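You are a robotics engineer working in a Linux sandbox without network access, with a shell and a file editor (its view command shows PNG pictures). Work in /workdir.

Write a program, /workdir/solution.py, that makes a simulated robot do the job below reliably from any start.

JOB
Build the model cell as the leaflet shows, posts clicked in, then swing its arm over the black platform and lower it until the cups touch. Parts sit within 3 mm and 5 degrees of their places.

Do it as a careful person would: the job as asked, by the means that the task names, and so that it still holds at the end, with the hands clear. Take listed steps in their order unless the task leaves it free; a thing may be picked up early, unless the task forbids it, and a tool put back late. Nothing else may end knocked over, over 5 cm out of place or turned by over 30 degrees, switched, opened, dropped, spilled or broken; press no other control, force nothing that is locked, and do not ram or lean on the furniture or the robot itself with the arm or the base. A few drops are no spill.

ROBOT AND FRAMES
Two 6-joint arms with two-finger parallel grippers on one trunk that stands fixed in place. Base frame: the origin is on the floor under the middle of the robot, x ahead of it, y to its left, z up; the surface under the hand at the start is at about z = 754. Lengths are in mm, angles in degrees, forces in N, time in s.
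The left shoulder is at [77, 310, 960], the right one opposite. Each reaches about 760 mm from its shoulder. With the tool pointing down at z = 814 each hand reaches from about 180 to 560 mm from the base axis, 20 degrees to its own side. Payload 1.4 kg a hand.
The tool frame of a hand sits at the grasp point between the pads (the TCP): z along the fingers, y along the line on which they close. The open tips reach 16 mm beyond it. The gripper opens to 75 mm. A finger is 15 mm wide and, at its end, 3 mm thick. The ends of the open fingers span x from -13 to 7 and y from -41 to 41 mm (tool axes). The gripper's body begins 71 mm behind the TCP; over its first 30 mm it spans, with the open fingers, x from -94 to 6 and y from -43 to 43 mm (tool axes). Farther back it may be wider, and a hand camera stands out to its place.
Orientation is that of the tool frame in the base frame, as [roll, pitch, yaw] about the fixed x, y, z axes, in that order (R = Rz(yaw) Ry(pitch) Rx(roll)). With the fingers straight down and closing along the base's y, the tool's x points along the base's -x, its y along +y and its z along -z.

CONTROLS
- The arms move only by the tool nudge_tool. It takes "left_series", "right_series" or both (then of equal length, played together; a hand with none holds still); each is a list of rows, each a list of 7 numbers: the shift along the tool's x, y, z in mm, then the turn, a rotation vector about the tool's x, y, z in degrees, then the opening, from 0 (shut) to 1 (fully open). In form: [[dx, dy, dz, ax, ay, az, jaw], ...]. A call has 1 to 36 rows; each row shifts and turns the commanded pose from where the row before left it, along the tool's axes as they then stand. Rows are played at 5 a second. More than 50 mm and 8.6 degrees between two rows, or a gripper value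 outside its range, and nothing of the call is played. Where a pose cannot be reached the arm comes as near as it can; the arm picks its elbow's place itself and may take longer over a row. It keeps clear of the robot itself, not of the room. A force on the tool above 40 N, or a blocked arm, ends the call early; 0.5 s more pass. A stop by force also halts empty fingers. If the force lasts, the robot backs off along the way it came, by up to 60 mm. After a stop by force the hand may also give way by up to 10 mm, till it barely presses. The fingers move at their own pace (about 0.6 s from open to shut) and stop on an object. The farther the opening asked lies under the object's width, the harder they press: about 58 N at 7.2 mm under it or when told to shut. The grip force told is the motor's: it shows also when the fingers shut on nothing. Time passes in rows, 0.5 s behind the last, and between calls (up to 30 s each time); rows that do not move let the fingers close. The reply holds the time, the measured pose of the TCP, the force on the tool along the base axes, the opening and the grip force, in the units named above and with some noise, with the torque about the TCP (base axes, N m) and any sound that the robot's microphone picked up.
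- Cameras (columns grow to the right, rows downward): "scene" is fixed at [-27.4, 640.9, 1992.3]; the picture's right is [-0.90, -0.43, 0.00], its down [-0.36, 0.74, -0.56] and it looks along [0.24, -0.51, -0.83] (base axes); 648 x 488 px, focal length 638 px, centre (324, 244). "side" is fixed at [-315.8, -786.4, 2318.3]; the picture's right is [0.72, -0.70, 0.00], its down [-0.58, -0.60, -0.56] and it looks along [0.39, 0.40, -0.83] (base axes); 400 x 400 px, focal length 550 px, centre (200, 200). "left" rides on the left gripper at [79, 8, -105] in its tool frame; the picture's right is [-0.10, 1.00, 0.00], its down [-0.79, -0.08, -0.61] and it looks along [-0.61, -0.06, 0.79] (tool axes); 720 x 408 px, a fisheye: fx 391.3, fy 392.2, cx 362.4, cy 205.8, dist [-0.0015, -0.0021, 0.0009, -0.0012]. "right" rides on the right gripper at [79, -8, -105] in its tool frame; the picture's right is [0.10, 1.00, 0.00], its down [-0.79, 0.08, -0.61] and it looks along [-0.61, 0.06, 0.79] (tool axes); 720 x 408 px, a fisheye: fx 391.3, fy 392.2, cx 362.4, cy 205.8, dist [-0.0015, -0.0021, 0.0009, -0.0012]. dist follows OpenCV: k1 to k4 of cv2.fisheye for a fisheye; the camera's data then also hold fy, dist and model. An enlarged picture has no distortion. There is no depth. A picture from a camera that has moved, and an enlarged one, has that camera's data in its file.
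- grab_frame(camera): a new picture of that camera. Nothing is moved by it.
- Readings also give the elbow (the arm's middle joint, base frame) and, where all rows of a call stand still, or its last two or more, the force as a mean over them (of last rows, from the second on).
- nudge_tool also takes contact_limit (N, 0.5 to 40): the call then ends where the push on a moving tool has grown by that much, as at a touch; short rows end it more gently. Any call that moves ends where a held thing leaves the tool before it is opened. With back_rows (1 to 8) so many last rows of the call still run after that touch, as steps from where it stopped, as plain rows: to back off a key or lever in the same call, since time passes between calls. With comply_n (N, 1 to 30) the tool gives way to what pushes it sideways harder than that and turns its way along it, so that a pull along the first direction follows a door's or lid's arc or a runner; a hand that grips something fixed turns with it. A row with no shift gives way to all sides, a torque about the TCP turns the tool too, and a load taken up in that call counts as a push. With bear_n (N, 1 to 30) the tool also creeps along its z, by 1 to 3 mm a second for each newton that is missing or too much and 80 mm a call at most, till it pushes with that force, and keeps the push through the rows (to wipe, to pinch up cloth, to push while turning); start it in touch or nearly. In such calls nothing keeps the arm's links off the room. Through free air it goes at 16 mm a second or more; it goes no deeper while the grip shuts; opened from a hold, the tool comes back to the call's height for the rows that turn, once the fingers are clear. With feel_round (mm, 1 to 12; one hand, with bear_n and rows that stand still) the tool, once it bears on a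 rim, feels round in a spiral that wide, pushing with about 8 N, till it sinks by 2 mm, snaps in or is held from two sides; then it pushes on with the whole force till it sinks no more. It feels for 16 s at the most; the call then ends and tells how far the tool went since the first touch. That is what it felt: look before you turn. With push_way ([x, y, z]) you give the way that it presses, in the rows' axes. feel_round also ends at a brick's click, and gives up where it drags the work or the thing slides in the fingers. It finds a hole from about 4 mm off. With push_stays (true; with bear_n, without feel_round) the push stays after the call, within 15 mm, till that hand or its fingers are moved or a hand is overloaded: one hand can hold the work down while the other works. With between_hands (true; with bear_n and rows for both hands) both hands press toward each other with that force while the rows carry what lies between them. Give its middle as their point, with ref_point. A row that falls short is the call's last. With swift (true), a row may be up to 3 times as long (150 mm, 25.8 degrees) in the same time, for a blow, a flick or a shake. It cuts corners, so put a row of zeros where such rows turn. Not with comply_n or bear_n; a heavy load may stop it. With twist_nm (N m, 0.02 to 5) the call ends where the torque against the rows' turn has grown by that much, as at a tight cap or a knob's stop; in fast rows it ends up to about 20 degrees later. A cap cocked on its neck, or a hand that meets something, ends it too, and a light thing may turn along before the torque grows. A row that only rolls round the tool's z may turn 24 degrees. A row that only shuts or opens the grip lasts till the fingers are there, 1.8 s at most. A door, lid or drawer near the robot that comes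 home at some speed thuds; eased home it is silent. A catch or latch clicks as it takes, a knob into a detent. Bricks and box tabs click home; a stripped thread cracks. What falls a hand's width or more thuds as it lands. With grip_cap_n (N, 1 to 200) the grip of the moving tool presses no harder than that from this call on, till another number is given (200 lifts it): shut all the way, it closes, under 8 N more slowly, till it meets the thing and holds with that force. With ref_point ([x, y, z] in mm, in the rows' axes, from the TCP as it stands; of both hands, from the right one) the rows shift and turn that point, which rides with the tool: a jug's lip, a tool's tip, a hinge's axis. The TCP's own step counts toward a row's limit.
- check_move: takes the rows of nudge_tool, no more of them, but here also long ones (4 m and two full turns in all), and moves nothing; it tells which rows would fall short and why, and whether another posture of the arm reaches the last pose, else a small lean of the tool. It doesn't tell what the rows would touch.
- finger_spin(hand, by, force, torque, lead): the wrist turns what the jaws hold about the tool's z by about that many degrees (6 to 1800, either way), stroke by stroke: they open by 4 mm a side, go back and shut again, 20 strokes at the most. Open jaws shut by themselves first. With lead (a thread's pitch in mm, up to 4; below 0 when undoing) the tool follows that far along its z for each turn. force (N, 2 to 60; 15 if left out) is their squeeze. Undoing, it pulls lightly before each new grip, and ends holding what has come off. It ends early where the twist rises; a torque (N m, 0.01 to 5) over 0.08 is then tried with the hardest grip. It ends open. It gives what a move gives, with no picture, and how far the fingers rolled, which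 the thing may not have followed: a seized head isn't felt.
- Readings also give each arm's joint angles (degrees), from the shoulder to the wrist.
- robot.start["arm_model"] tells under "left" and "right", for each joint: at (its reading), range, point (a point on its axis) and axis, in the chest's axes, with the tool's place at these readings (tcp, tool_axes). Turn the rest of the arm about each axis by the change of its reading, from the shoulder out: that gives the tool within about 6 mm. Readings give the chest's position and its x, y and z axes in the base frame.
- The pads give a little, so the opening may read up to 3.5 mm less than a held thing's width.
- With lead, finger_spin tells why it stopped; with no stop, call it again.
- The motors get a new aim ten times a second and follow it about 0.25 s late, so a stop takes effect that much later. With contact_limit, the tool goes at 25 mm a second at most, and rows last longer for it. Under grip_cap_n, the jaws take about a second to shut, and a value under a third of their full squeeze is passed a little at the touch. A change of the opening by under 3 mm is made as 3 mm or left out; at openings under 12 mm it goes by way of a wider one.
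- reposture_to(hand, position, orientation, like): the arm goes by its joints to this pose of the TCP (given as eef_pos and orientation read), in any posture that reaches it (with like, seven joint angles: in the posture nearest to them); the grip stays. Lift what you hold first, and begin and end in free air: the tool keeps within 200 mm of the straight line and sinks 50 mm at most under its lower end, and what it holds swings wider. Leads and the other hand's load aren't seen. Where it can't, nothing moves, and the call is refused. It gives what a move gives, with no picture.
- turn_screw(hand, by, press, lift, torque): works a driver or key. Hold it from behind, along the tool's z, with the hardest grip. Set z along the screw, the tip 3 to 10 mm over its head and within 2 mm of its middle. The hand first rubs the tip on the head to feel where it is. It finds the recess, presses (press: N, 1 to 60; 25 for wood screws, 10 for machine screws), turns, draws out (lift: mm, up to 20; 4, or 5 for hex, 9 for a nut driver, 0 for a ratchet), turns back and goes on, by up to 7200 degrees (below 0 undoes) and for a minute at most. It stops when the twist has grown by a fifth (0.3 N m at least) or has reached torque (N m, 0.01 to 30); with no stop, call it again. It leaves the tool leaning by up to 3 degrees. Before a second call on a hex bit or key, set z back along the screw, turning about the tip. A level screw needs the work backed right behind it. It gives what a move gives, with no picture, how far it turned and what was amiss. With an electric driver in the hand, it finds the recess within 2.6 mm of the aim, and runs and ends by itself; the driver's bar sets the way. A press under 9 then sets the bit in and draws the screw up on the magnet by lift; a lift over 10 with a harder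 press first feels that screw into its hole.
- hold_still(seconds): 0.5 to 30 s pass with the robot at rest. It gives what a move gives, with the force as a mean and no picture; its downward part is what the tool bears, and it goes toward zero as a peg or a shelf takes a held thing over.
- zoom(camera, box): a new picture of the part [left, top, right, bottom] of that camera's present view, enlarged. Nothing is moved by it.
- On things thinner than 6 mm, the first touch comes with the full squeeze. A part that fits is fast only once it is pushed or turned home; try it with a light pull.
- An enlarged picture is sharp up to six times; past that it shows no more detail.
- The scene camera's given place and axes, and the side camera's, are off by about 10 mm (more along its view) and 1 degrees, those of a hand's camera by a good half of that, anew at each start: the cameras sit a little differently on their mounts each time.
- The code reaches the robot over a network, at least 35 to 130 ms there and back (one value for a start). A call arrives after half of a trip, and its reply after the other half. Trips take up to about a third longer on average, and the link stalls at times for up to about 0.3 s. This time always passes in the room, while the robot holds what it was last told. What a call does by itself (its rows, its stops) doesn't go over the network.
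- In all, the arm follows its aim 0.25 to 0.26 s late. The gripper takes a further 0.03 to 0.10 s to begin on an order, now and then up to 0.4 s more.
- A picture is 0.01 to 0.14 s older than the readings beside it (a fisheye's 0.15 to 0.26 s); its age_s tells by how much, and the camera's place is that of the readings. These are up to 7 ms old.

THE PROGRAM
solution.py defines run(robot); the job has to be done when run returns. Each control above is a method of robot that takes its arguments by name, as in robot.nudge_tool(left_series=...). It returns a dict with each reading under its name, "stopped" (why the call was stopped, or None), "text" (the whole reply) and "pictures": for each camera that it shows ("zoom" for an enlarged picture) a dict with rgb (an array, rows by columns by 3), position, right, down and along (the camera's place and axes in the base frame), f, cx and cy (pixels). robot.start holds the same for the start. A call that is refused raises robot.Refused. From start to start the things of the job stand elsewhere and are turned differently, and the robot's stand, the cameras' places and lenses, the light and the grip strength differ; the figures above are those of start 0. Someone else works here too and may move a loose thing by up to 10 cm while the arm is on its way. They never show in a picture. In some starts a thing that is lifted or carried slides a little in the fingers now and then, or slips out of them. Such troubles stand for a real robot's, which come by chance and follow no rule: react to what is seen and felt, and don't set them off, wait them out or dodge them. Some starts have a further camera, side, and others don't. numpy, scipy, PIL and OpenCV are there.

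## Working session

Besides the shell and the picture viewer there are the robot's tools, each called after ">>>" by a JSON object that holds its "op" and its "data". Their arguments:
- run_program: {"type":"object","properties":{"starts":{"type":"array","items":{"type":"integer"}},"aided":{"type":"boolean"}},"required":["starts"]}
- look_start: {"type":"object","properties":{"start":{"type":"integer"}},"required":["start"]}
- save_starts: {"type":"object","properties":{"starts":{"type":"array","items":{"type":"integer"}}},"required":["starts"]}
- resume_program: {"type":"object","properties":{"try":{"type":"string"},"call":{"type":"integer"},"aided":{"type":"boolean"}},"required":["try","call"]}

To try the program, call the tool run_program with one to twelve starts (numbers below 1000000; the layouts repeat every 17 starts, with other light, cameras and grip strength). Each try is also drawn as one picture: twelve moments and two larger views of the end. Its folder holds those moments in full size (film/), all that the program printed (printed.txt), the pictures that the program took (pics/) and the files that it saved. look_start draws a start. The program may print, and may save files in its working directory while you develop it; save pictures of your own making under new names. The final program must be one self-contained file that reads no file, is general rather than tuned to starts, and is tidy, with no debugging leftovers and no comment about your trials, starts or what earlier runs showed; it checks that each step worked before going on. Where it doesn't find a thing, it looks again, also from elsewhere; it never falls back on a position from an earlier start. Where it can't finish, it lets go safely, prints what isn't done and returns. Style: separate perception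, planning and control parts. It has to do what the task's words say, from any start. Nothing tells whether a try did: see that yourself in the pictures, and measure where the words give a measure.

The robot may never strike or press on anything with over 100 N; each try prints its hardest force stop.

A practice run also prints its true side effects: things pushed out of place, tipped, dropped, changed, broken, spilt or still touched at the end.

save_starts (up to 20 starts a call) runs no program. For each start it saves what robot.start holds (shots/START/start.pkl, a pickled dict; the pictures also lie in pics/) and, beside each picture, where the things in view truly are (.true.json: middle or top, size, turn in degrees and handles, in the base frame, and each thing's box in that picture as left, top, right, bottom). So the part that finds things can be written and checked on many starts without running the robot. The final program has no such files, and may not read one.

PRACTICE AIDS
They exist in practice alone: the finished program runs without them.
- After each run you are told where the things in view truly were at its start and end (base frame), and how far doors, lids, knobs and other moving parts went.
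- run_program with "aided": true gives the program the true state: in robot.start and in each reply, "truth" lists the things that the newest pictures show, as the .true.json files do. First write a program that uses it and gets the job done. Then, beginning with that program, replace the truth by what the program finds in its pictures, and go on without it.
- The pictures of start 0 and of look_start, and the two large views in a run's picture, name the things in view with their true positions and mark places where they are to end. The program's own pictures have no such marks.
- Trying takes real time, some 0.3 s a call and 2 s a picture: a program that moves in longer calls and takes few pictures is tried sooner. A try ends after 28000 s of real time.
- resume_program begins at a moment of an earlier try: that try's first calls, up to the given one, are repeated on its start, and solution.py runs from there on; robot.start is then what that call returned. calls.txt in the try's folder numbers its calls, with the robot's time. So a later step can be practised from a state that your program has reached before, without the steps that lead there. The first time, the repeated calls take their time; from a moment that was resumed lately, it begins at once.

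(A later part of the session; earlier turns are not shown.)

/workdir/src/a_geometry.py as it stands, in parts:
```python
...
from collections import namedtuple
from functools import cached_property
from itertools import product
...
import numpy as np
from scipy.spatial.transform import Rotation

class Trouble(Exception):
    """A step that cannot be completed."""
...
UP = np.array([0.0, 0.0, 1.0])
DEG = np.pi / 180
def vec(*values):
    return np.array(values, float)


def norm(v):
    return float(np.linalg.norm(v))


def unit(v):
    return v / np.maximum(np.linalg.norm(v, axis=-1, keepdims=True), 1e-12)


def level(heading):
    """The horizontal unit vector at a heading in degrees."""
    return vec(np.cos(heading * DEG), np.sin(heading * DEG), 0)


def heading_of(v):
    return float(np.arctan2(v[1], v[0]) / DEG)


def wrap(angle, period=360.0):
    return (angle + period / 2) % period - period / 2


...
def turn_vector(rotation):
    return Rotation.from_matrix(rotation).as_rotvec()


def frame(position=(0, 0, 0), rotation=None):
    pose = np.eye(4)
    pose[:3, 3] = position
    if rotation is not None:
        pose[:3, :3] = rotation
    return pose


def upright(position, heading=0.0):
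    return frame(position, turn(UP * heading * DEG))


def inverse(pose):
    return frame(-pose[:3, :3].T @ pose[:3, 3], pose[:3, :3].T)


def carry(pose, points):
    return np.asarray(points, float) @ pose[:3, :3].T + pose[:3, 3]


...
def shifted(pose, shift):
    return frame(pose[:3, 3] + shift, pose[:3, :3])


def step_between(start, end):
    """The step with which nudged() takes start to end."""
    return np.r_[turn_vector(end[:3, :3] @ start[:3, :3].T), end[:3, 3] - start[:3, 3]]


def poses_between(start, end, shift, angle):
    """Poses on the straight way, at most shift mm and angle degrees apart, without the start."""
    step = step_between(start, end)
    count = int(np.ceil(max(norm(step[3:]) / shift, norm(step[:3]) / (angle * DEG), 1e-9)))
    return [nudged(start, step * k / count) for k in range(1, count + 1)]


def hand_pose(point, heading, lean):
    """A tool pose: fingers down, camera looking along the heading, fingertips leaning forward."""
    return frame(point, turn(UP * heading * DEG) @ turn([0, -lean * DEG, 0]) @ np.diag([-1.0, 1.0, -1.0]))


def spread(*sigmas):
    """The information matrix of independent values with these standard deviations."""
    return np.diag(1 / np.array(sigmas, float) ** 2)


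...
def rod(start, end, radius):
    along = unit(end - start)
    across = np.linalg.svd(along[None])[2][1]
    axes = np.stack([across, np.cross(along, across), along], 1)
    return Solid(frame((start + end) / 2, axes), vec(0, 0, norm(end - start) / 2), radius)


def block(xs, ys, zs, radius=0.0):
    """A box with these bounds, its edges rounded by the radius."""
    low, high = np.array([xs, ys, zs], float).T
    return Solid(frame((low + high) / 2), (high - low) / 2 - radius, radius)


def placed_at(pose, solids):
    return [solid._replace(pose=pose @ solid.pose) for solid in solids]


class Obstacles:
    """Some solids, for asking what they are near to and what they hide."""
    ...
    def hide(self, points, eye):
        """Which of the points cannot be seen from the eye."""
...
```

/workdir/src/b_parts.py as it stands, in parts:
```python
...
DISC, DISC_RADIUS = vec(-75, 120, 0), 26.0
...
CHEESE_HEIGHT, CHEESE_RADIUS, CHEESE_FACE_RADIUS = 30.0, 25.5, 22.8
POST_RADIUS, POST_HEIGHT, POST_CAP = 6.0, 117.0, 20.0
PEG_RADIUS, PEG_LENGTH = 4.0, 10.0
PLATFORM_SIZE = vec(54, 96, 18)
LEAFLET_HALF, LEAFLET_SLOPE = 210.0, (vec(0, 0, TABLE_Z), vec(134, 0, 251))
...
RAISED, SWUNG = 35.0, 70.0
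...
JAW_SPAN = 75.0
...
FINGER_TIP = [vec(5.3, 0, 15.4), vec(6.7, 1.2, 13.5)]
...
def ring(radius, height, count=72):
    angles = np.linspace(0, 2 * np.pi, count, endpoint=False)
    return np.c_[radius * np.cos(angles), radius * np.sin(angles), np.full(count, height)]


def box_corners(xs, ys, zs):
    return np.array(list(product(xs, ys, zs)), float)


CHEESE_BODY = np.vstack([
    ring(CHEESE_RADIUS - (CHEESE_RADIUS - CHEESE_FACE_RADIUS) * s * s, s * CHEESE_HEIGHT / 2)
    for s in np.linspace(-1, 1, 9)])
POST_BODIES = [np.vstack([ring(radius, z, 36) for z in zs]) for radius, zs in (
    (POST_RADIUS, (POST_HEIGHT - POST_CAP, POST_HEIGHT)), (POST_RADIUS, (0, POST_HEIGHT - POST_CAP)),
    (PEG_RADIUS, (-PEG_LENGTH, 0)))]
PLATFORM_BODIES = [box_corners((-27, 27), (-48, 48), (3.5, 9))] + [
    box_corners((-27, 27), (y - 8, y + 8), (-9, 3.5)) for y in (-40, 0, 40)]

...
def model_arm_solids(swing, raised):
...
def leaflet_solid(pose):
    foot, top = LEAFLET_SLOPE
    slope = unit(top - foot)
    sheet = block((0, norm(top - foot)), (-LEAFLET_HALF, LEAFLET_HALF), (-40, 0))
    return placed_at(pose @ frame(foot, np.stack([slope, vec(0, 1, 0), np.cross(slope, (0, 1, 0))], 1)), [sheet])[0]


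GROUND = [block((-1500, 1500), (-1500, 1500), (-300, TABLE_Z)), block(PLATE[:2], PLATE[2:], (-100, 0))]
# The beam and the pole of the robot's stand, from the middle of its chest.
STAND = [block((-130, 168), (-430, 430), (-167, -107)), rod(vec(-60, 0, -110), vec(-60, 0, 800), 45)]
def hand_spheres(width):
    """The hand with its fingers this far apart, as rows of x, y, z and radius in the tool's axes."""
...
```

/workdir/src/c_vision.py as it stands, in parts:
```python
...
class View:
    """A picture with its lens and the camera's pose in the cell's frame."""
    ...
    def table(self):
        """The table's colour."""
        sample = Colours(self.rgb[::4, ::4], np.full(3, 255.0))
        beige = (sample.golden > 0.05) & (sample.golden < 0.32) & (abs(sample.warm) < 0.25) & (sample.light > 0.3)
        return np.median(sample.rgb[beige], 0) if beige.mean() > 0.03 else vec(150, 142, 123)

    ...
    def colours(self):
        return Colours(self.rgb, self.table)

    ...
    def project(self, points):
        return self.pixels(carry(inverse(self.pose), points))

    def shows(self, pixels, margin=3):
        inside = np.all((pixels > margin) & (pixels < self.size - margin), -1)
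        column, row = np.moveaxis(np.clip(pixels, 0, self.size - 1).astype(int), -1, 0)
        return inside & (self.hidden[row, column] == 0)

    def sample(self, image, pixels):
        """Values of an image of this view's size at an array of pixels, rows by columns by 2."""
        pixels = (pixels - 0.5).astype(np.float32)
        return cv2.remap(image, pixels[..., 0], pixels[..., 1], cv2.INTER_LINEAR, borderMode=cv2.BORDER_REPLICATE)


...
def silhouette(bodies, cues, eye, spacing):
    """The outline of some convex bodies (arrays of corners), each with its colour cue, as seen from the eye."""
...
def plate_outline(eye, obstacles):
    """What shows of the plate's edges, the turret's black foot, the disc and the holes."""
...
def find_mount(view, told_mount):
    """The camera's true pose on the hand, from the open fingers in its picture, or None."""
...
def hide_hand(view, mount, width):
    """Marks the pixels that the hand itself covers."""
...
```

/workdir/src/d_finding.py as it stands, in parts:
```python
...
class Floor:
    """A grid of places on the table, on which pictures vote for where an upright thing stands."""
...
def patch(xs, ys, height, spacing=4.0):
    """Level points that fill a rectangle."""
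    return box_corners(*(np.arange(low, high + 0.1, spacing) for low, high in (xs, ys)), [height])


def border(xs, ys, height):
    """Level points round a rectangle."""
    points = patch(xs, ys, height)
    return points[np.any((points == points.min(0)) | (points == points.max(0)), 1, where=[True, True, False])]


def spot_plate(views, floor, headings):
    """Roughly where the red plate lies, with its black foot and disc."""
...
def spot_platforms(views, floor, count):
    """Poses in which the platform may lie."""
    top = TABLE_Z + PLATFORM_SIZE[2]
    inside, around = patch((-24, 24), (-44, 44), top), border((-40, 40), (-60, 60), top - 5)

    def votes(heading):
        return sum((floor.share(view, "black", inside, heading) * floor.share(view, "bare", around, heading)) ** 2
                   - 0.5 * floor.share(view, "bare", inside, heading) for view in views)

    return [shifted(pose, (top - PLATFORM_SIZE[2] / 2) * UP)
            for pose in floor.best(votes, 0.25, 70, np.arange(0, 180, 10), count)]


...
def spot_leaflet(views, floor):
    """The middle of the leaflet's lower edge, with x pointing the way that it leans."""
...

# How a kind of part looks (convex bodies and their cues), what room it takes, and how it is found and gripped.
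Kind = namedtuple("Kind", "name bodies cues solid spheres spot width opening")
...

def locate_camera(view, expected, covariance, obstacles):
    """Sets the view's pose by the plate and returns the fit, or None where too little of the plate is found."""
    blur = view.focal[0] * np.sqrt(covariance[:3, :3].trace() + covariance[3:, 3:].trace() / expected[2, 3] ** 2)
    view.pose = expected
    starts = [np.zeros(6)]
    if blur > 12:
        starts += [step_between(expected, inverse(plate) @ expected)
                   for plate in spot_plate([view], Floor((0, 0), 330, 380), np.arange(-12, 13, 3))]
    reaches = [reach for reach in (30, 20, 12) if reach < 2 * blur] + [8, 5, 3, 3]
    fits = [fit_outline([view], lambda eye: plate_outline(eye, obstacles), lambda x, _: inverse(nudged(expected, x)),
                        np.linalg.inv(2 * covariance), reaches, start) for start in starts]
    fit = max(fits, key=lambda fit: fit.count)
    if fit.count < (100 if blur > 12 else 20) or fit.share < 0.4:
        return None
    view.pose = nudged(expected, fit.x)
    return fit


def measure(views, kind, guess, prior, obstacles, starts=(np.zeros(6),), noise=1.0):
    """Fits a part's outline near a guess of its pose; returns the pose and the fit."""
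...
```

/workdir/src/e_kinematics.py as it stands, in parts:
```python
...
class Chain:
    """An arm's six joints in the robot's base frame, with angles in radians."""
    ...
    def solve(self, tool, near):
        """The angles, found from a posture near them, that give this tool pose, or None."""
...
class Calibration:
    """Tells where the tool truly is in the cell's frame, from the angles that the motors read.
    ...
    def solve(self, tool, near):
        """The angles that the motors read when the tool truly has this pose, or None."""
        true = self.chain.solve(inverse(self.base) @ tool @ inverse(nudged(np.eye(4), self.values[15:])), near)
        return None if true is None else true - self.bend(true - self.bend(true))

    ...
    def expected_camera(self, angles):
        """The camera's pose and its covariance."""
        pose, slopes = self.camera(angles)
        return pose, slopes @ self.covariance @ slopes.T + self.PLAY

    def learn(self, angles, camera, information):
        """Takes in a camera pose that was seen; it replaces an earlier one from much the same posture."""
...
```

```bash
cd /workdir && python3 - <<'EOF'
p='/workdir/src/b_parts.py'; s=open(p).read()
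s=s.replace("PLATFORM_SIZE = vec(54, 96, 18)","PLATFORM_SIZE = vec(96, 54, 18)")
s=s.replace('''[box_corners((-27, 27), (-48, 48), (3.5, 9))] + [
    box_corners((-27, 27), (y - 8, y + 8), (-9, 3.5)) for y in (-40, 0, 40)]''','''[box_corners((-48, 48), (-27, 27), (3.5, 9))] + [
    box_corners((x - 8, x + 8), (-27, 27), (-9, 3.5)) for x in (-40, 0, 40)]''')
open(p,'w').write(s)
p='/workdir/src/d_finding.py'; s=open(p).read()
s=s.replace("patch((-24, 24), (-44, 44), top), border((-40, 40), (-60, 60), top - 5)","patch((-44, 44), (-24, 24), top), border((-60, 60), (-40, 40), top - 5)")
a=s.index('# How a kind of part looks'); b=s.index('def locate_camera')
s=s[:a]+'''@dataclass(eq=False)
class Kind:
    """A kind of part: how it is found, what room it takes and how it is gripped."""
    name: str
    count: int
    spot: callable
    bodies: list
    cues: list
    solid: Solid
    spheres: np.ndarray
    period: float  # it looks the same after a turn by this angle
    width: float
    opening: float
    hold: float  # the height of the pads' middle in its own axes
    depth: float  # how far the fingertips reach below that
    lift: float


CHEESE = Kind("cheese", 3, spot_cheeses, [CHEESE_BODY], [yellow_inside], block((-25, 25), (-25, 25), (-15, 15), 9),
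              np.c_[ring(11, 0, 6), np.full(6, 15)], 15, 2 * CHEESE_RADIUS, JAW_SPAN, 0, 12, 50)
POST = Kind("post", 3, spot_posts, POST_BODIES, [white_inside, black_inside, black_inside],
            block((-6, 6), (-6, 6), (-PEG_LENGTH, POST_HEIGHT), 5), np.array([(0, 0, z, 6) for z in range(-4, 100, 10)]),
            15, 2 * POST_RADIUS, 32, POST_HEIGHT - 10, 12, 40)
PLATFORM = Kind("platform", 1, spot_platforms, PLATFORM_BODIES, [black_inside] * 4, block((-48, 48), (-27, 27), (-9, 9)),
                np.c_[box_corners((-41, -14, 14, 41), (-20, 0, 20), [0]), np.full(12, 9)], 180, 54, JAW_SPAN, 3, 9, 50)


@dataclass(eq=False)
class Thing:
    kind: Kind
    pose: np.ndarray
    built: bool = False

    @property
    def place(self):
        return self.pose[:3, 3]


'''+s[b:]
s+='''class Bench:
    """What is known of the things on the table."""

    def __init__(self):
        self.things = []
        self.fixtures = []
        self.mistaken = []
        self.swing, self.raised = SWUNG, RAISED

    def solids(self, but=None):
        parts = [placed_at(thing.pose, [thing.kind.solid])[0] for thing in self.things if thing is not but]
        return parts + self.fixtures + model_arm_solids(self.swing, self.raised)

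    def loose(self, kind):
        return [thing for thing in self.things if thing.kind is kind and not thing.built]

    def take_stock(self, views):
        """Forgets loose parts where the views show bare table, and adds those that they show instead."""
        def gone(thing):
            points = carry(thing.pose, thing.kind.spheres[:, :3])
            return any(np.mean(view.sample(view.colours.bare, pixels[None]) * view.shows(pixels)) > 0.8
                       for view, pixels in ((view, view.project(points)) for view in views))

        self.things = [thing for thing in self.things if thing.built or not gone(thing)]
        for view, thing in product(views, self.things):
            if thing.built:
                rim = view.project(carry(thing.pose, np.vstack(thing.kind.bodies)))
                cv2.fillConvexPoly(view.hidden, cv2.convexHull(np.clip(rim, -3000, 3000).astype(np.int32)), 1)
        floor = Floor((0, 0), 380, 680)
        for kind in (CHEESE, POST, PLATFORM):
            known = [thing for thing in self.things if thing.kind is kind]
            for pose in kind.spot(views, floor, kind.count + 3) if len(known) < kind.count else ():
                taken = known + [thing for thing in self.mistaken if thing.kind is kind]
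                if len(known) < kind.count and all(norm((pose[:3, 3] - thing.place)[:2]) > 35 for thing in taken):
                    known.append(Thing(kind, pose))
                    self.things.append(known[-1])


'''
open(p,'w').write(s)
p='/workdir/src/a_geometry.py'; s=open(p).read()
s=s.replace("from functools","from dataclasses import dataclass\nfrom functools").replace("from scipy.spatial.transform","from scipy.sparse.csgraph import dijkstra\nfrom scipy.spatial.transform")
open(p,'w').write(s)
EOF
cat > src/f_planning.py <<'EOF'
# ---------------------------------------------------------------------------------------------
# Planning: hand poses, and free ways between them
# ---------------------------------------------------------------------------------------------

TRAVEL_MARGIN = 28.0
JOINT_MARGIN = 3 * DEG
MARKS = np.array([(0, 0, 60), (90, 0, -110), (-44, 0, -230)], float)


def grip_on(kind, lean):
    """The tool's pose in the axes of a part that it holds with this lean."""
    depth = kind.depth - 5.5 * abs(np.sin(lean * DEG))
    tip = vec(-depth * np.tan((24 - lean) * DEG), 0, kind.hold - depth)
    return hand_pose(tip, 0, lean) @ frame((0, 0, -FINGER_TIP[0][2]))


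def backed_off(tool, distance):
    """The tool drawn back between straight up and its own axis, so that its camera sees where it was."""
    return shifted(tool, distance * unit(UP - tool[:3, 2]))


def looking_at(point, heading, lean, distance):
    """A tool pose whose camera sees the point above the fingertips."""
    return hand_pose(point, heading, lean) @ frame(-distance * vec(-0.45, 0, 0.89) - vec(79, 0, -105))


def link_spheres(posture):
    """The wrist's motors, the forearm and the elbow."""
    _, _, elbow, wrist, motor, _ = posture.points
    ahead = unit(wrist - elbow)
    above = np.cross(ahead, posture.axes[2])
    spheres = [(*motor + 15 * unit(motor - posture.points[5] + posture.tool[:3, 2] * 35), 45), (*wrist, 42), (*elbow, 60)]
    return np.array(spheres + [(*elbow + k * (wrist - elbow) + 55 * (1 - k) * above, 42) for k in (0.25, 0.5, 0.75)])


def arm_solids(posture):
    """A whole arm, as an obstacle for the other."""
    tool, _, points = posture
    return [rod(points[0], points[2], 55), rod(points[2], points[3], 65), rod(points[4], carry(tool, (-40, 0, -40)), 70),
            rod(carry(tool, (0, 0, -120)), carry(tool, (87, 0, -115)), 26)]


class Planner:
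    """Judges postures of one arm among fixed solids, with its fingers so far apart and these spheres in its hand."""

    def __init__(self, calibration, solids, width, load=()):
        self.calibration = calibration
        self.things, self.ground = Obstacles(solids), Obstacles(GROUND)
        self.spheres = np.vstack([hand_spheres(width), np.reshape(load, (-1, 4))])
        self.limits = calibration.chain.limits + [[JOINT_MARGIN], [-JOINT_MARGIN]]

    def reach(self, tool, near=None):
        """The joint angles for a tool pose, or None."""
        if near is None:
            chain = self.calibration.chain
            bearing = heading_of(carry(inverse(self.calibration.base), tool[:3, 3]) - chain.points[0])
            near = vec(bearing * chain.axes[0, 2], 35, 80, 55, 90, 0) * DEG
        angles = self.calibration.solve(tool, near)
        return angles if angles is not None and np.all((angles > self.limits[0]) & (angles < self.limits[1])) else None

    def clearance(self, angles, working=False):
        """The least gap between the arm and anything else; at work, fingertips and load may come near the ground."""
        posture = self.calibration.posture(angles)
        hand = np.c_[carry(posture.tool, self.spheres[:, :3]), self.spheres[:, 3]]
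        upper_arm = Obstacles([rod(posture.points[0] - 60 * UP, posture.points[2], 48)])
        return min(self.things.gap(np.vstack([hand, link_spheres(posture)])), upper_arm.gap(hand),
                   self.ground.gap(hand[self.spheres[:, 2] < -30] if working else hand))

    def room(self, tools):
        """The least clearance at work in a row of tool poses, or None if one is out of reach."""
        angles, gaps = None, []
        for tool in tools:
            angles = self.reach(tool, angles)
            if angles is None:
                return None
            gaps.append(self.clearance(angles, working=True))
        return min(gaps)

    def marks(self, angles):
        return carry(self.calibration.posture(angles).tool, MARKS)

    def route(self, start, goal):
        """Postures that lead from start to goal; near these two the way may be as tight as they are."""
        ends = [(self.marks(angles), self.clearance(angles)) for angles in (start, goal)]

        def spare(angles):
            marks = self.marks(angles)
            allowed = [gap - 2 + 0.2 * np.linalg.norm(marks - at, axis=1).max() for at, gap in ends]
            return self.clearance(angles) - min(TRAVEL_MARGIN, *allowed)

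        def free(a, b):
            length = 1.3 * np.linalg.norm(self.marks(a) - self.marks(b), axis=1).max() + 1
            done = 0
            while done < length:
                gap = spare(a + (b - a) * done / length)
                if gap < 0:
                    return False
                done += max(gap, 8)
            return True

        nodes, verdicts, random = [start, goal], {}, np.random.default_rng(0)
        for scatter in (0.3, 0.5, 0.8, 1.0, 1.0, 1.3, 1.3):
            marks = np.array([self.marks(angles) for angles in nodes])
            lengths = np.linalg.norm(marks[:, None] - marks, axis=-1).mean(-1) + 40
            while True:
                for (a, b), passable in verdicts.items():
                    if not passable:
                        lengths[a, b] = lengths[b, a] = 0
                distances, before = dijkstra(lengths, indices=1, return_predecessors=True)
                if np.isinf(distances[0]) or len(verdicts) > 12 * len(nodes):
                    break
                way = [0]
                while way[-1] != 1:
                    way.append(before[way[-1]])
                for a, b in zip(way, way[1:]):
                    if (a, b) not in verdicts:
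                        verdicts[a, b] = free(nodes[a], nodes[b])
                    if not verdicts[a, b]:
                        break
                else:
                    return [nodes[k] for k in way]
            for share in np.clip(random.uniform(-0.3, 1.3, 90), 0, 1):
                noise = scatter * random.normal(0, vec(16, 16, 20, 18, 12, 20) * DEG)
                angles = np.clip(start + share * (goal - start) + noise, *self.limits)
                if spare(angles) > 4:
                    nodes.append(angles)
        raise Trouble("no free way for the hand")


EOF
cat > src/g_control.py <<'EOF'
# ---------------------------------------------------------------------------------------------
# Control: one arm with its gripper and camera
# ---------------------------------------------------------------------------------------------

class Halted(Trouble):
    """A move that the robot stopped early."""


class Arm:
    """Moves are made as steps from where the arm has got to, so repeating one makes up for its soft joints."""

    def __init__(self, robot, side, base, view):
        self.robot, self.side = robot, side
        self.chest = frame(robot.start["chest position"])
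        self.chain = Chain(robot.start["arm_model"][side], self.chest[:3, 3])
        self.told_mount = inverse(self.chain.tool) @ view.told_pose
        mount = find_mount(view, self.told_mount)
        self.calibration = Calibration(self.chain, base, self.told_mount if mount is None else mount)
        self.angles = self.chain.home
        self.opening = self.width = robot.start[side + "_grip_width"]
        self.load = None  # a Thing, with its pose in the tool's axes
        self.reply = robot.start

    @property
    def posture(self):
        return self.calibration.posture(self.angles)

    @property
    def tool(self):
        return self.posture.tool

    @property
    def foot(self):
        return self.posture.points[0]

    @property
    def force(self):
        return self.calibration.base[:3, :3] @ self.reply[self.side + "_force"]

    def read(self, pose):
        angles = self.chain.solve(pose, self.angles)
        if angles is None:
            angles = np.delete(self.reply[self.side + "_joint angles"], 2) * DEG
        self.angles = angles

    def play(self, poses, rest=2, **options):
        """Goes through these poses, as the motors read them, one a row; returns why it stopped early, or None."""
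        poses = [self.chain.posture(self.angles).tool, *poses]
        steps = [inverse(a) @ b for a, b in zip(poses, poses[1:])] + [np.eye(4)] * rest
        rows = [[*step[:3, 3].tolist(), *(turn_vector(step[:3, :3]) / DEG).tolist(), self.opening / JAW_SPAN] for step in steps]
        for first in range(0, len(rows), 36):
            self.reply = self.robot.nudge_tool(**{self.side + "_series": rows[first:first + 36]}, **options)
            turned = Rotation.from_euler("xyz", self.reply[self.side + "_orientation"], degrees=True)
            self.read(frame(self.reply[self.side + "_eef_pos"], turned.as_matrix()))
            self.width = self.reply[self.side + "_grip_width"]
            if self.reply["stopped"]:
                return self.reply["stopped"]
        return None

    def follow(self, route):
        """Travels through a list of postures."""
        tools = [self.chain.posture(route[0]).tool]
        for a, b in zip(route, route[1:]):
            count = len(poses_between(tools[-1], self.chain.posture(b).tool, 28, 6))
            for angles in np.linspace(a, b, count + 1)[1:]:
                tools += poses_between(tools[-1], self.chain.posture(angles).tool, 45, 8)
            tools.append(tools[-1])
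        if self.play(tools[1:], rest=1):
            raise Halted(self.reply["stopped"])

    def line(self, targets, step):
        """The poses to be read on straight lines through some true tool poses."""
        poses, angles = [self.chain.posture(self.angles).tool], self.angles
        for target in targets:
            angles = self.calibration.solve(target, angles)
            if angles is None:
                raise Trouble("a pose is out of reach")
            poses += poses_between(poses[-1], self.chain.posture(angles).tool, step, 4)
        return poses[1:]

    def move(self, *targets, step=15):
        if self.play(self.line(targets, step)):
            raise Halted(self.reply["stopped"])

    def settle(self, target, tolerance=1.0, step=15):
        """Moves to a tool pose and corrects until the arm's readings agree."""
        for _ in range(5):
            miss = step_between(self.tool, target)
            if norm(miss[3:]) + 60 * norm(miss[:3]) < tolerance:
                break
            self.move(target, step=step)

    def set_fingers(self, opening):
        self.opening = float(np.clip(opening, 0, JAW_SPAN))
        self.play([], rest=1)

    def look(self, solids):
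        """A picture from the hand's camera, placed by the plate where that shows."""
        return self.place_view(View(self.robot.grab_frame(camera=self.side)["pictures"][self.side]), solids)

    def place_view(self, view, solids):
        self.read(view.told_pose @ inverse(self.told_mount))
        hide_hand(view, self.calibration.mount, self.width)
        if self.load:
            solids = solids + placed_at(self.tool @ self.load.pose, [self.load.kind.solid])
        fit = locate_camera(view, *self.calibration.expected_camera(self.angles), Obstacles(solids))
        if fit:
            self.calibration.learn(self.angles, view.pose, fit.information)
        return view


EOF
cat > src/h_job.py <<'EOF'
# ---------------------------------------------------------------------------------------------
# The job
# ---------------------------------------------------------------------------------------------

PLATE_TOP = 754.0
LEANS = (0, 10, 20, 30, 40, -10, -20)
HOVER = 80.0

Plan = namedtuple("Plan", "score arm lean pick put")


class Slipped(Trouble):
    """The part is no longer between the fingers."""


class Job:
    def __init__(self, robot):
        self.robot = robot
        self.bench = Bench()
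        self.arms = []
        self.fixed = {}

    # Getting the bearings

    def find_cell(self):
        """Finds the plate, which defines the cell's frame, and places the fixed cameras by it."""
        views = {name: View(picture) for name, picture in self.robot.start["pictures"].items()}
        for view in views.values():
            view.pose = shifted(view.told_pose, -PLATE_TOP * UP)
        plates = spot_plate(list(views.values()), Floor((450, 0), 450, 650, 8), np.arange(0, 360, 4))
        if not plates:
            raise Trouble("the red plate is not in view")
        base = inverse(shifted(plates[0], PLATE_TOP * UP))
        obstacles = Obstacles(self.bench.solids())
        for name in views.keys() - {"left", "right"}:
            view = views[name]
            if locate_camera(view, base @ view.told_pose, np.diag(np.r_[[1.5 * DEG] * 3, [25] * 3] ** 2), obstacles):
                self.fixed[name] = view.pose
        for side in ("left", "right"):
            self.arms.append(Arm(self.robot, side, base, views[side]))
            self.arms[-1].place_view(views[side], self.bench.solids())
        return [view for name, view in views.items() if name in self.fixed]

    def fixed_views(self):
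        views = [View(self.robot.grab_frame(camera=name)["pictures"][name]) for name in self.fixed]
        for view, pose in zip(views, self.fixed.values()):
            view.pose = pose
        return views

    def planner(self, arm, width=None, load=None, but=None):
        """A planner for the arm among all that is known, except the thing that it is working on."""
        solids = self.bench.solids(but) + placed_at(arm.calibration.base @ arm.chest, STAND)
        solids += [solid for other in self.arms if other is not arm for solid in arm_solids(other.posture)]
        load = load or arm.load
        spheres = np.c_[carry(load.pose, load.kind.spheres[:, :3]), load.kind.spheres[:, 3]] if load else ()
        return Planner(arm.calibration, solids, arm.width if width is None else width, spheres)

    def travel(self, arm, tool):
        planner = self.planner(arm)
        goal = planner.reach(tool)
        if goal is None:
            raise Trouble("a pose is out of reach")
        arm.follow(planner.route(arm.angles, goal))

    def look(self, arm):
        return arm.look(self.bench.solids())

    def look_at(self, arm, point, turned=0, distance=300, margin=35):
        """Takes the hand to where it sees the point, about this far turned from the arm's line; None if it cannot."""
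        planner = self.planner(arm)
        heading = heading_of(point - arm.foot) + turned
        options = sorted(product((0, 20, -20, 45, -45), (5, 20, -10, 35), (0, 50, -50, 100)),
                         key=lambda option: abs(option[0]) + abs(option[1] - 5) + abs(option[2]) / 3)
        for aside, lean, farther in options:
            tool = looking_at(point, heading + aside, lean, distance + farther)
            if (planner.room([tool]) or 0) > margin:
                self.travel(arm, tool)
                return self.look(arm)
        return None

    def park(self, arm):
        """Folds the arm back to its own side."""
        outward = np.sign(arm.chain.points[0, 1])
        place = arm.chain.points[0] + 270 * level(45 * outward) + vec(0, 0, 40)
        self.travel(arm, arm.calibration.base @ hand_pose(place, 35 * outward, 10))

    def get_bearings(self):
        """Calibrates both arms by looks at the plate, and takes stock of the table."""
        views = self.find_cell()
        self.bench.take_stock(views)
        self.bench.fixtures = [leaflet_solid(pose) for pose in spot_leaflet(views, Floor((200, 0), 330, 600))]
        views = []
        for arm in reversed(self.arms):
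            side = np.sign(arm.foot[1] - np.mean([other.foot[1] for other in self.arms]))
            for y, turned, distance in ((100, 0, 340), (120, 35, 280), (110, -35, 280), (250, -15 * side, 340)):
                views.append(self.look_at(arm, vec(-60, side * y, 0), turned, distance))
            if len(arm.calibration.sightings) < 3:
                raise Trouble(f"the {arm.side} hand's camera does not find the plate")
            self.park(arm)
        views = [view for view in views if view] + self.fixed_views()
        self.bench.things = []
        self.bench.take_stock(views)
        self.bench.fixtures = [leaflet_solid(pose) for pose in spot_leaflet(views, Floor((200, 0), 330, 600))]
        self.bench.fixtures += [placed_at(post.pose, [RACK])[0] for post in self.bench.loose(POST)]

    def search(self, kind):
        """The loose parts of a kind; where none is known, it looks again and then from elsewhere."""
        if not self.bench.loose(kind):
            self.bench.take_stock(self.fixed_views())
        for turned, arm in product((0, 40), self.arms):
            if not self.bench.loose(kind):
                self.bench.mistaken.clear()
                self.make_way(arm)
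            for bearing, distance in product((-70, -25, 20, 60), (280, 480)):
                if self.bench.loose(kind):
                    return self.bench.loose(kind)
                point = arm.foot * (1, 1, 0) + distance * level(-bearing * np.sign(arm.chain.points[0, 1]))
                view = self.look_at(arm, point, turned)
                self.bench.take_stock([view] if view else [])
        raise Trouble(f"no {kind.name} is to be seen")

    def make_way(self, arm):
        """Parks the other arm if it stands out over the cell."""
        for other in self.arms:
            if other is not arm and abs(carry(inverse(other.calibration.base), other.tool[:3, 3])[1]) < 400:
                self.park(other)

    # Picking

    def plan_transfer(self, thing, goal, approach):
        """Chooses the arm, the lean and the headings that leave the most room at both ends."""
        kind = thing.kind
        plans = []
        for arm, lean in product(self.arms, LEANS):
            grip = grip_on(kind, lean)
            planner = self.planner(arm, kind.opening, but=thing)

            def best(pose, way, bonus):
                rated = []
                for heading in heading_of(pose[:, 0]) + np.arange(0, 360, kind.period):
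                    turned = abs(wrap(heading - heading_of(pose[:3, 3] - arm.foot)))
                    part = upright(pose[:3, 3], heading)
                    room = planner.room(way(part @ grip)) if turned < 118 else None
                    if room is not None and room > 2:
                        rated.append((30 * np.log(min(room, 30)) - turned / 10 + bonus(part @ grip), part))
                return max(rated, key=lambda pair: pair[0], default=None)

            put = best(goal, lambda tool: [tool, shifted(tool, approach), shifted(tool, kind.lift * UP)],
                       lambda tool: 15 * (not planner.things.hide(goal[None, :3, 3], carry(tool, arm.calibration.mount[:3, 3]))[0]
                                          and kind is POST))
            pick = put and best(thing.pose, lambda tool: [tool, backed_off(tool, HOVER / 2), backed_off(tool, HOVER),
                                                          shifted(tool, kind.lift * UP)], lambda tool: 0)
            if pick:
                plans.append(Plan(pick[0] + put[0] - abs(lean - 5) / 2, arm, lean, pick[1], put[1]))
        return max(plans, key=lambda plan: plan.score, default=None)

    def sight(self, arm, thing, wide):
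        """Measures a part from the hand's camera; False if it is not there."""
        view = self.look(arm)
        kind = thing.kind
        obstacles = Obstacles(self.bench.solids(thing) + GROUND)
        guesses = [thing.pose] + (kind.spot([view], Floor(thing.place, 100, 100), 1) if wide else [])
        prior = spread(1e-3, 1e-3, 0.1 if kind is PLATFORM else 1e-3, 5, 5, 1)
        fits = [measure([view], kind, guess, prior, obstacles) for guess in guesses
                if norm(guess[:3, 3] - thing.place) < (20 if kind is POST else 45)]
        pose, fit = max(fits, key=lambda pair: pair[1].count)
        found = fit.share > 0.55 and fit.count > 25
        if found:
            thing.pose = pose
        if wide:
            self.bench.take_stock([view])
        return found and thing in self.bench.things

    def pick(self, thing, plan):
        """Takes a part from where it lies; False if it was not where it was thought to be."""
        arm, kind = plan.arm, thing.kind
        grip = grip_on(kind, plan.lean)

        def grasp():
            turned = wrap(heading_of(thing.pose[:, 0]) - heading_of(plan.pick[:, 0]), 180) if kind is PLATFORM else 0
            return upright(thing.place, heading_of(plan.pick[:, 0]) + turned) @ grip

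        self.make_way(arm)
        arm.set_fingers(kind.opening)
        self.travel(arm, backed_off(grasp(), HOVER))
        if not self.sight(arm, thing, wide=True):
            self.bench.mistaken.append(thing)
            self.bench.things = [other for other in self.bench.things if other is not thing]
            return False
        if (self.planner(arm, but=thing).room([grasp(), backed_off(grasp(), HOVER / 2)]) or 0) < 2:
            return False
        arm.move(backed_off(grasp(), HOVER), backed_off(grasp(), 42))
        before = thing.place
        if not self.sight(arm, thing, wide=False) or norm(thing.place - before) > 6:
            arm.move(backed_off(arm.tool, 40))
            return False
        arm.move(backed_off(grasp(), 25), backed_off(grasp(), 4))
        arm.settle(grasp(), 0.9)
        arm.set_fingers(0)
        if abs(arm.width - kind.width + 1.5) > 5:
            self.let_go(arm, kind)
            return False
        self.bench.things.remove(thing)
        arm.load = Thing(kind, inverse(arm.tool) @ grasp() @ inverse(grip))
        arm.move(shifted(arm.tool, kind.lift * UP), step=10)
        return True

    def let_go(self, arm, kind):
        arm.set_fingers(min(arm.width + 8, kind.opening))
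        arm.load = None
        arm.set_fingers(kind.opening)
        arm.move(shifted(arm.tool, kind.lift * UP))

    def fetch(self, kind, goal, approach):
        """Picks up a part of this kind for the goal, and returns the plan."""
        for _ in range(6):
            things = sorted(self.search(kind), key=lambda thing: norm(thing.place - goal[:3, 3]))
            for thing in things:
                plan = self.plan_transfer(thing, goal, approach)
                if plan:
                    break
            else:
                raise Trouble(f"no {kind.name} can be reached")
            if self.pick(thing, plan):
                return plan
        raise Trouble(f"no {kind.name} could be picked up")

    # Placing

    def see_load(self, arm):
        """Measures the held part in a new picture and returns its pose in the cell."""
        load = arm.load
        view = self.look(arm)
        view.hidden[:] = 0
        tool = view.pose @ inverse(arm.calibration.mount)
        axes = np.kron(np.eye(2), tool[:3, :3])
        pitch = 0.3 * DEG if load.kind is CHEESE else 3 * DEG
        prior = axes @ spread(0.5 * DEG, pitch, 0.5 * DEG, 3, 0.7, 3) @ axes.T
        pose, fit = measure([view], load.kind, tool @ load.pose, prior, Obstacles(self.bench.solids() + GROUND))
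        if fit.share < 0.3:
            raise Slipped(f"the {load.kind.name} is not in the hand")
        load.pose = inverse(tool) @ pose
        return pose

    def align(self, arm, goal, tolerance, rounds=8):
        """Brings the held part to a pose, by pictures; returns where it was last seen."""
        for left in reversed(range(rounds)):
            seen = self.see_load(arm)
            miss = step_between(seen, goal)
            if not left or norm(miss[3:] * (1, 1, 0.5)) + 20 * norm(miss[:3]) < tolerance:
                return seen
            arm.settle(goal @ inverse(seen) @ arm.tool, max(0.6 * tolerance, 0.3), step=8)

    def stack_cheese(self, layer):
        goal = frame(DISC + (layer + 0.5) * CHEESE_HEIGHT * UP)
        plan = self.fetch(CHEESE, goal, 30 * UP)
        arm = plan.arm
        self.travel(arm, shifted(plan.put, 30 * UP) @ inverse(arm.load.pose))
        self.align(arm, shifted(plan.put, 8 * UP), 2.0)
        seen = self.align(arm, shifted(plan.put, 0.8 * UP), 0.6)
        self.let_go(arm, CHEESE)
        thing = Thing(CHEESE, upright(seen[:3, 3] * (1, 1, 0) + goal[2, 3] * UP), built=True)
        self.bench.things.append(thing)
        self.sight(arm, thing, wide=False)


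def run(robot):
    job = Job(robot)
    job.get_bearings()
    for layer in range(3):
        job.stack_cheese(layer)
EOF
python3 - <<'EOF'
p='/workdir/src/b_parts.py'; s=open(p).read()
s=s.replace("# The beam and the pole","RACK = block((-20, 20), (-30, 30), (-40, 0))\n# The beam and the pole")
open(p,'w').write(s)
EOF
cat > src/z_dev.py <<'EOF'


# ---- development hooks (not part of the final program) ----
import time as _time, traceback as _tb, pickle as _pk, os as _os
np.set_printoptions(precision=2, suppress=True, linewidth=220)
_out = open('out.txt', 'w', buffering=1); _t0 = _time.time(); _n = {'call': 0, 'fit': 0}; _rec = []
def _log(*a): print('%6.1f c%d' % (_time.time() - _t0, _n['call']), *a, file=_out)
def _hl(T):
    return 'p%s h%.0f l%.0f' % (T[:3, 3].round(1), heading_of(np.cross(T[:3, 1], UP)), np.degrees(np.arctan2(T[:3, 2] @ unit(np.cross(T[:3, 1], UP)), -T[2, 2])))
class _Spy:
    def __init__(s, r): s._r = r; s.start = r.start
    def __getattr__(s, k):
        f = getattr(s._r, k)
        if k == 'Refused': return f
        def g(**kw):
            _n['call'] += 1; r = f(**kw)
            for p in r.get('pictures', {}).values(): p['_call'] = _n['call']
            if r.get('truth'): _n['truth'] = r['truth']
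            return r
        return g
def _wrap(owner, name, after):
    f = owner[name] if isinstance(owner, dict) else getattr(owner, name)
    def g(*a, **k):
        t = _time.time(); r = f(*a, **k); after(r, _time.time() - t, *a, **k); return r
    owner.__setitem__(name, g) if isinstance(owner, dict) else setattr(owner, name, g)
_vi = View.__init__
def _view_init(s, p): _vi(s, p); s.picture = p
View.__init__ = _view_init
def _after_play(r, t, arm, poses, rest=2, **o):
    e = (arm.chain.posture(arm.angles).tool[:3, 3] - poses[-1][:3, 3]) if len(poses) else np.zeros(3)
    text = arm.reply['text']; sound = [l for l in text.splitlines() if 'sound' in l.lower() or 'click' in l.lower() or 'thud' in l.lower()]
    _log('   play', arm.side[0], len(poses), o or '', _hl(arm.tool), 'err', e.round(1), 'F', arm.force.round(0), 'w', arm.width, r or '', *sound)
_wrap(Arm, 'play', _after_play)
def _draw(view, edges, pose):
    im = np.ascontiguousarray(cv2.resize(view.picture['rgb'], None, fx=2, fy=2, interpolation=cv2.INTER_CUBIC)); tc = inverse(view.pose) @ pose
    for e in edges:
        l = carry(tc, e.points); px = view.pixels(l)
        for p in px[view.shows(px) & (l[:, 2] > 0)]: cv2.circle(im, tuple(np.round((p * 2 - .5) * 8).astype(int).tolist()), 8, (0, 255, 0), -1, cv2.LINE_AA, 3)
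    return im
def _after_locate(r, t, view, expected, cov, obstacles):
    view.plate = plate_outline(view.pose[:3, 3], obstacles) if r else []
    d = (view.pose @ frame((0, 0, 130)))[:3, 3] - (expected @ frame((0, 0, 130)))[:3, 3]
    _log('  plate', ('sh %.2f n %d' % (r.share, r.count), 'rot', (r.x[:3] / DEG).round(2), 'tcp', d.round(2)) if r else None, 't%.1f' % t)
    _rec.append(dict(what='plate', call=_n['call'], pose=view.pose, expected=expected, cov=cov, obstacles=vars(obstacles)))
_wrap(globals(), 'locate_camera', _after_locate)
def _after_measure(r, t, views, kind, guess, prior, obstacles, *a, **k):
    pose, fit = r; v = views[-1]
    _log('  measure', kind.name, pose[:3, 3].round(2), 'h%.1f' % heading_of(pose[:, 0]), 'tilt', (pose[:2, 2] / DEG).round(1), 'x', (fit.x[:3] / DEG).round(1), fit.x[3:].round(1), 'sh %.2f n %d' % (fit.share, fit.count), 't%.1f' % t)
    _rec.append(dict(what='measure', call=_n['call'], kind=kind.name, pose=v.pose, guess=guess, result=pose, prior=prior, obstacles=vars(obstacles), hidden=np.packbits(v.hidden)))
    eye = carry(inverse(pose), v.pose[:3, 3])
    edges = [e._replace(points=carry(pose, e.points)) for e in silhouette(kind.bodies, kind.cues, eye, 3)] + getattr(v, 'plate', [])
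    cv2.imwrite('fit_%03d.jpg' % _n['call'], _draw(v, edges, np.eye(4))[..., ::-1], [1, 80])
_wrap(globals(), 'measure', _after_measure)
_wrap(Planner, 'route', lambda r, t, s, a, b: _log('  route', len(r), 'clear %.0f..%.0f' % (s.clearance(a), s.clearance(b)), 'q', (b / DEG).round(), 't%.1f' % t))
_wrap(Job, 'plan_transfer', lambda r, t, s, th, *a: _log(' plan', th.kind.name, th.place.round(), r and (round(r.score), r.arm.side, r.lean, round(heading_of(r.pick[:, 0])), round(heading_of(r.put[:, 0]))), 't%.1f' % t))
_wrap(Bench, 'take_stock', lambda r, t, s, v: _log(' stock', [(x.kind.name[:2], *x.place[:2].round().tolist()) for x in s.things if not x.built], 't%.1f' % t))
_ti = Trouble.__init__
def _trouble(s, *a): _ti(s, *a); _log('TROUBLE', type(s).__name__, *a)
Trouble.__init__ = _trouble
_run = run
def run(robot):
    try: _run(_Spy(robot))
    except Exception: _log(_tb.format_exc()); print(_tb.format_exc()[-400:])
    _log('end'); _pk.dump(_rec, open('rec.pkl', 'wb'))
EOF
cat > build.sh <<'EOF'
#!/bin/bash
# build.sh [final]
cd /workdir
if [ "$1" = final ]; then cat src/[a-y]_*.py > solution.py; else cat src/[a-z]_*.py > solution.py; fi
python3 -m py_compile solution.py && wc -l solution.py
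EOF
chmod +x build.sh && ./build.sh
```

```text
1469 solution.py
```

>>> {"op": "run_program", "data": {"starts": [1], "aided": true}}

```text
start 1: the program ran to its end; ended at 215 s after 144 calls; force stops 0; side effects: none; picture: runs/008_start1/film.png
truly, at the start (base frame, mm): model platform middle [378.0, -370.0, 749.0], turned -37.0 degrees; model cheese middle [349.0, 251.0, 755.0], turned -124.0 degrees; model cheese middle [564.0, 147.0, 755.0], turned 50.0 degrees; model cheese middle [575.0, 295.0, 755.0], turned -65.0 degrees; magazine post middle [490.0, 268.0, 808.0], turned -90.0 degrees; magazine post middle [490.0, 220.0, 808.0], turned -90.0 degrees; magazine post middle [490.0, 172.0, 808.0], turned -90.0 degrees; model arm middle [458.0, -96.0, 907.0], turned to 35.0 degrees (shut -6.0, open 40.0); model arm turret middle [446.0, -65.0, 803.0], turned to 70.0 degrees (shut -25.0, open 85.0); model cell leaflet middle [649.0, -191.0, 873.0], turned -84.0 degrees
truly, at the end (base frame, mm): model platform middle [378.0, -370.0, 749.0], turned -37.0 degrees; model cheese middle [370.0, 45.0, 769.0], turned -19.0 degrees; model cheese middle [371.0, 44.0, 799.0], turned 35.0 degrees; model cheese middle [370.0, 45.0, 829.0], turned -50.0 degrees; magazine post middle [490.0, 268.0, 808.0], turned -90.0 degrees; magazine post middle [490.0, 220.0, 808.0], turned -90.0 degrees; magazine post middle [490.0, 172.0, 808.0], turned -90.0 degrees; model arm turret middle [446.0, -65.0, 803.0], turned to 70.0 degrees (shut -25.0, open 85.0); model arm middle [458.0, -96.0, 907.0], turned to 35.0 degrees (shut -6.0, open 40.0); model cell leaflet middle [649.0, -191.0, 873.0], turned -84.0 degrees
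truly, parts that move: model arm turns from -6 (shut) to 40 (open) degrees: 35 at the start, 35 to 35 on the way, 35 at the end; model arm turret turns from -25 (shut) to 85 (open) degrees: 70 at the start, 70 to 70 on the way, 70 at the end
```

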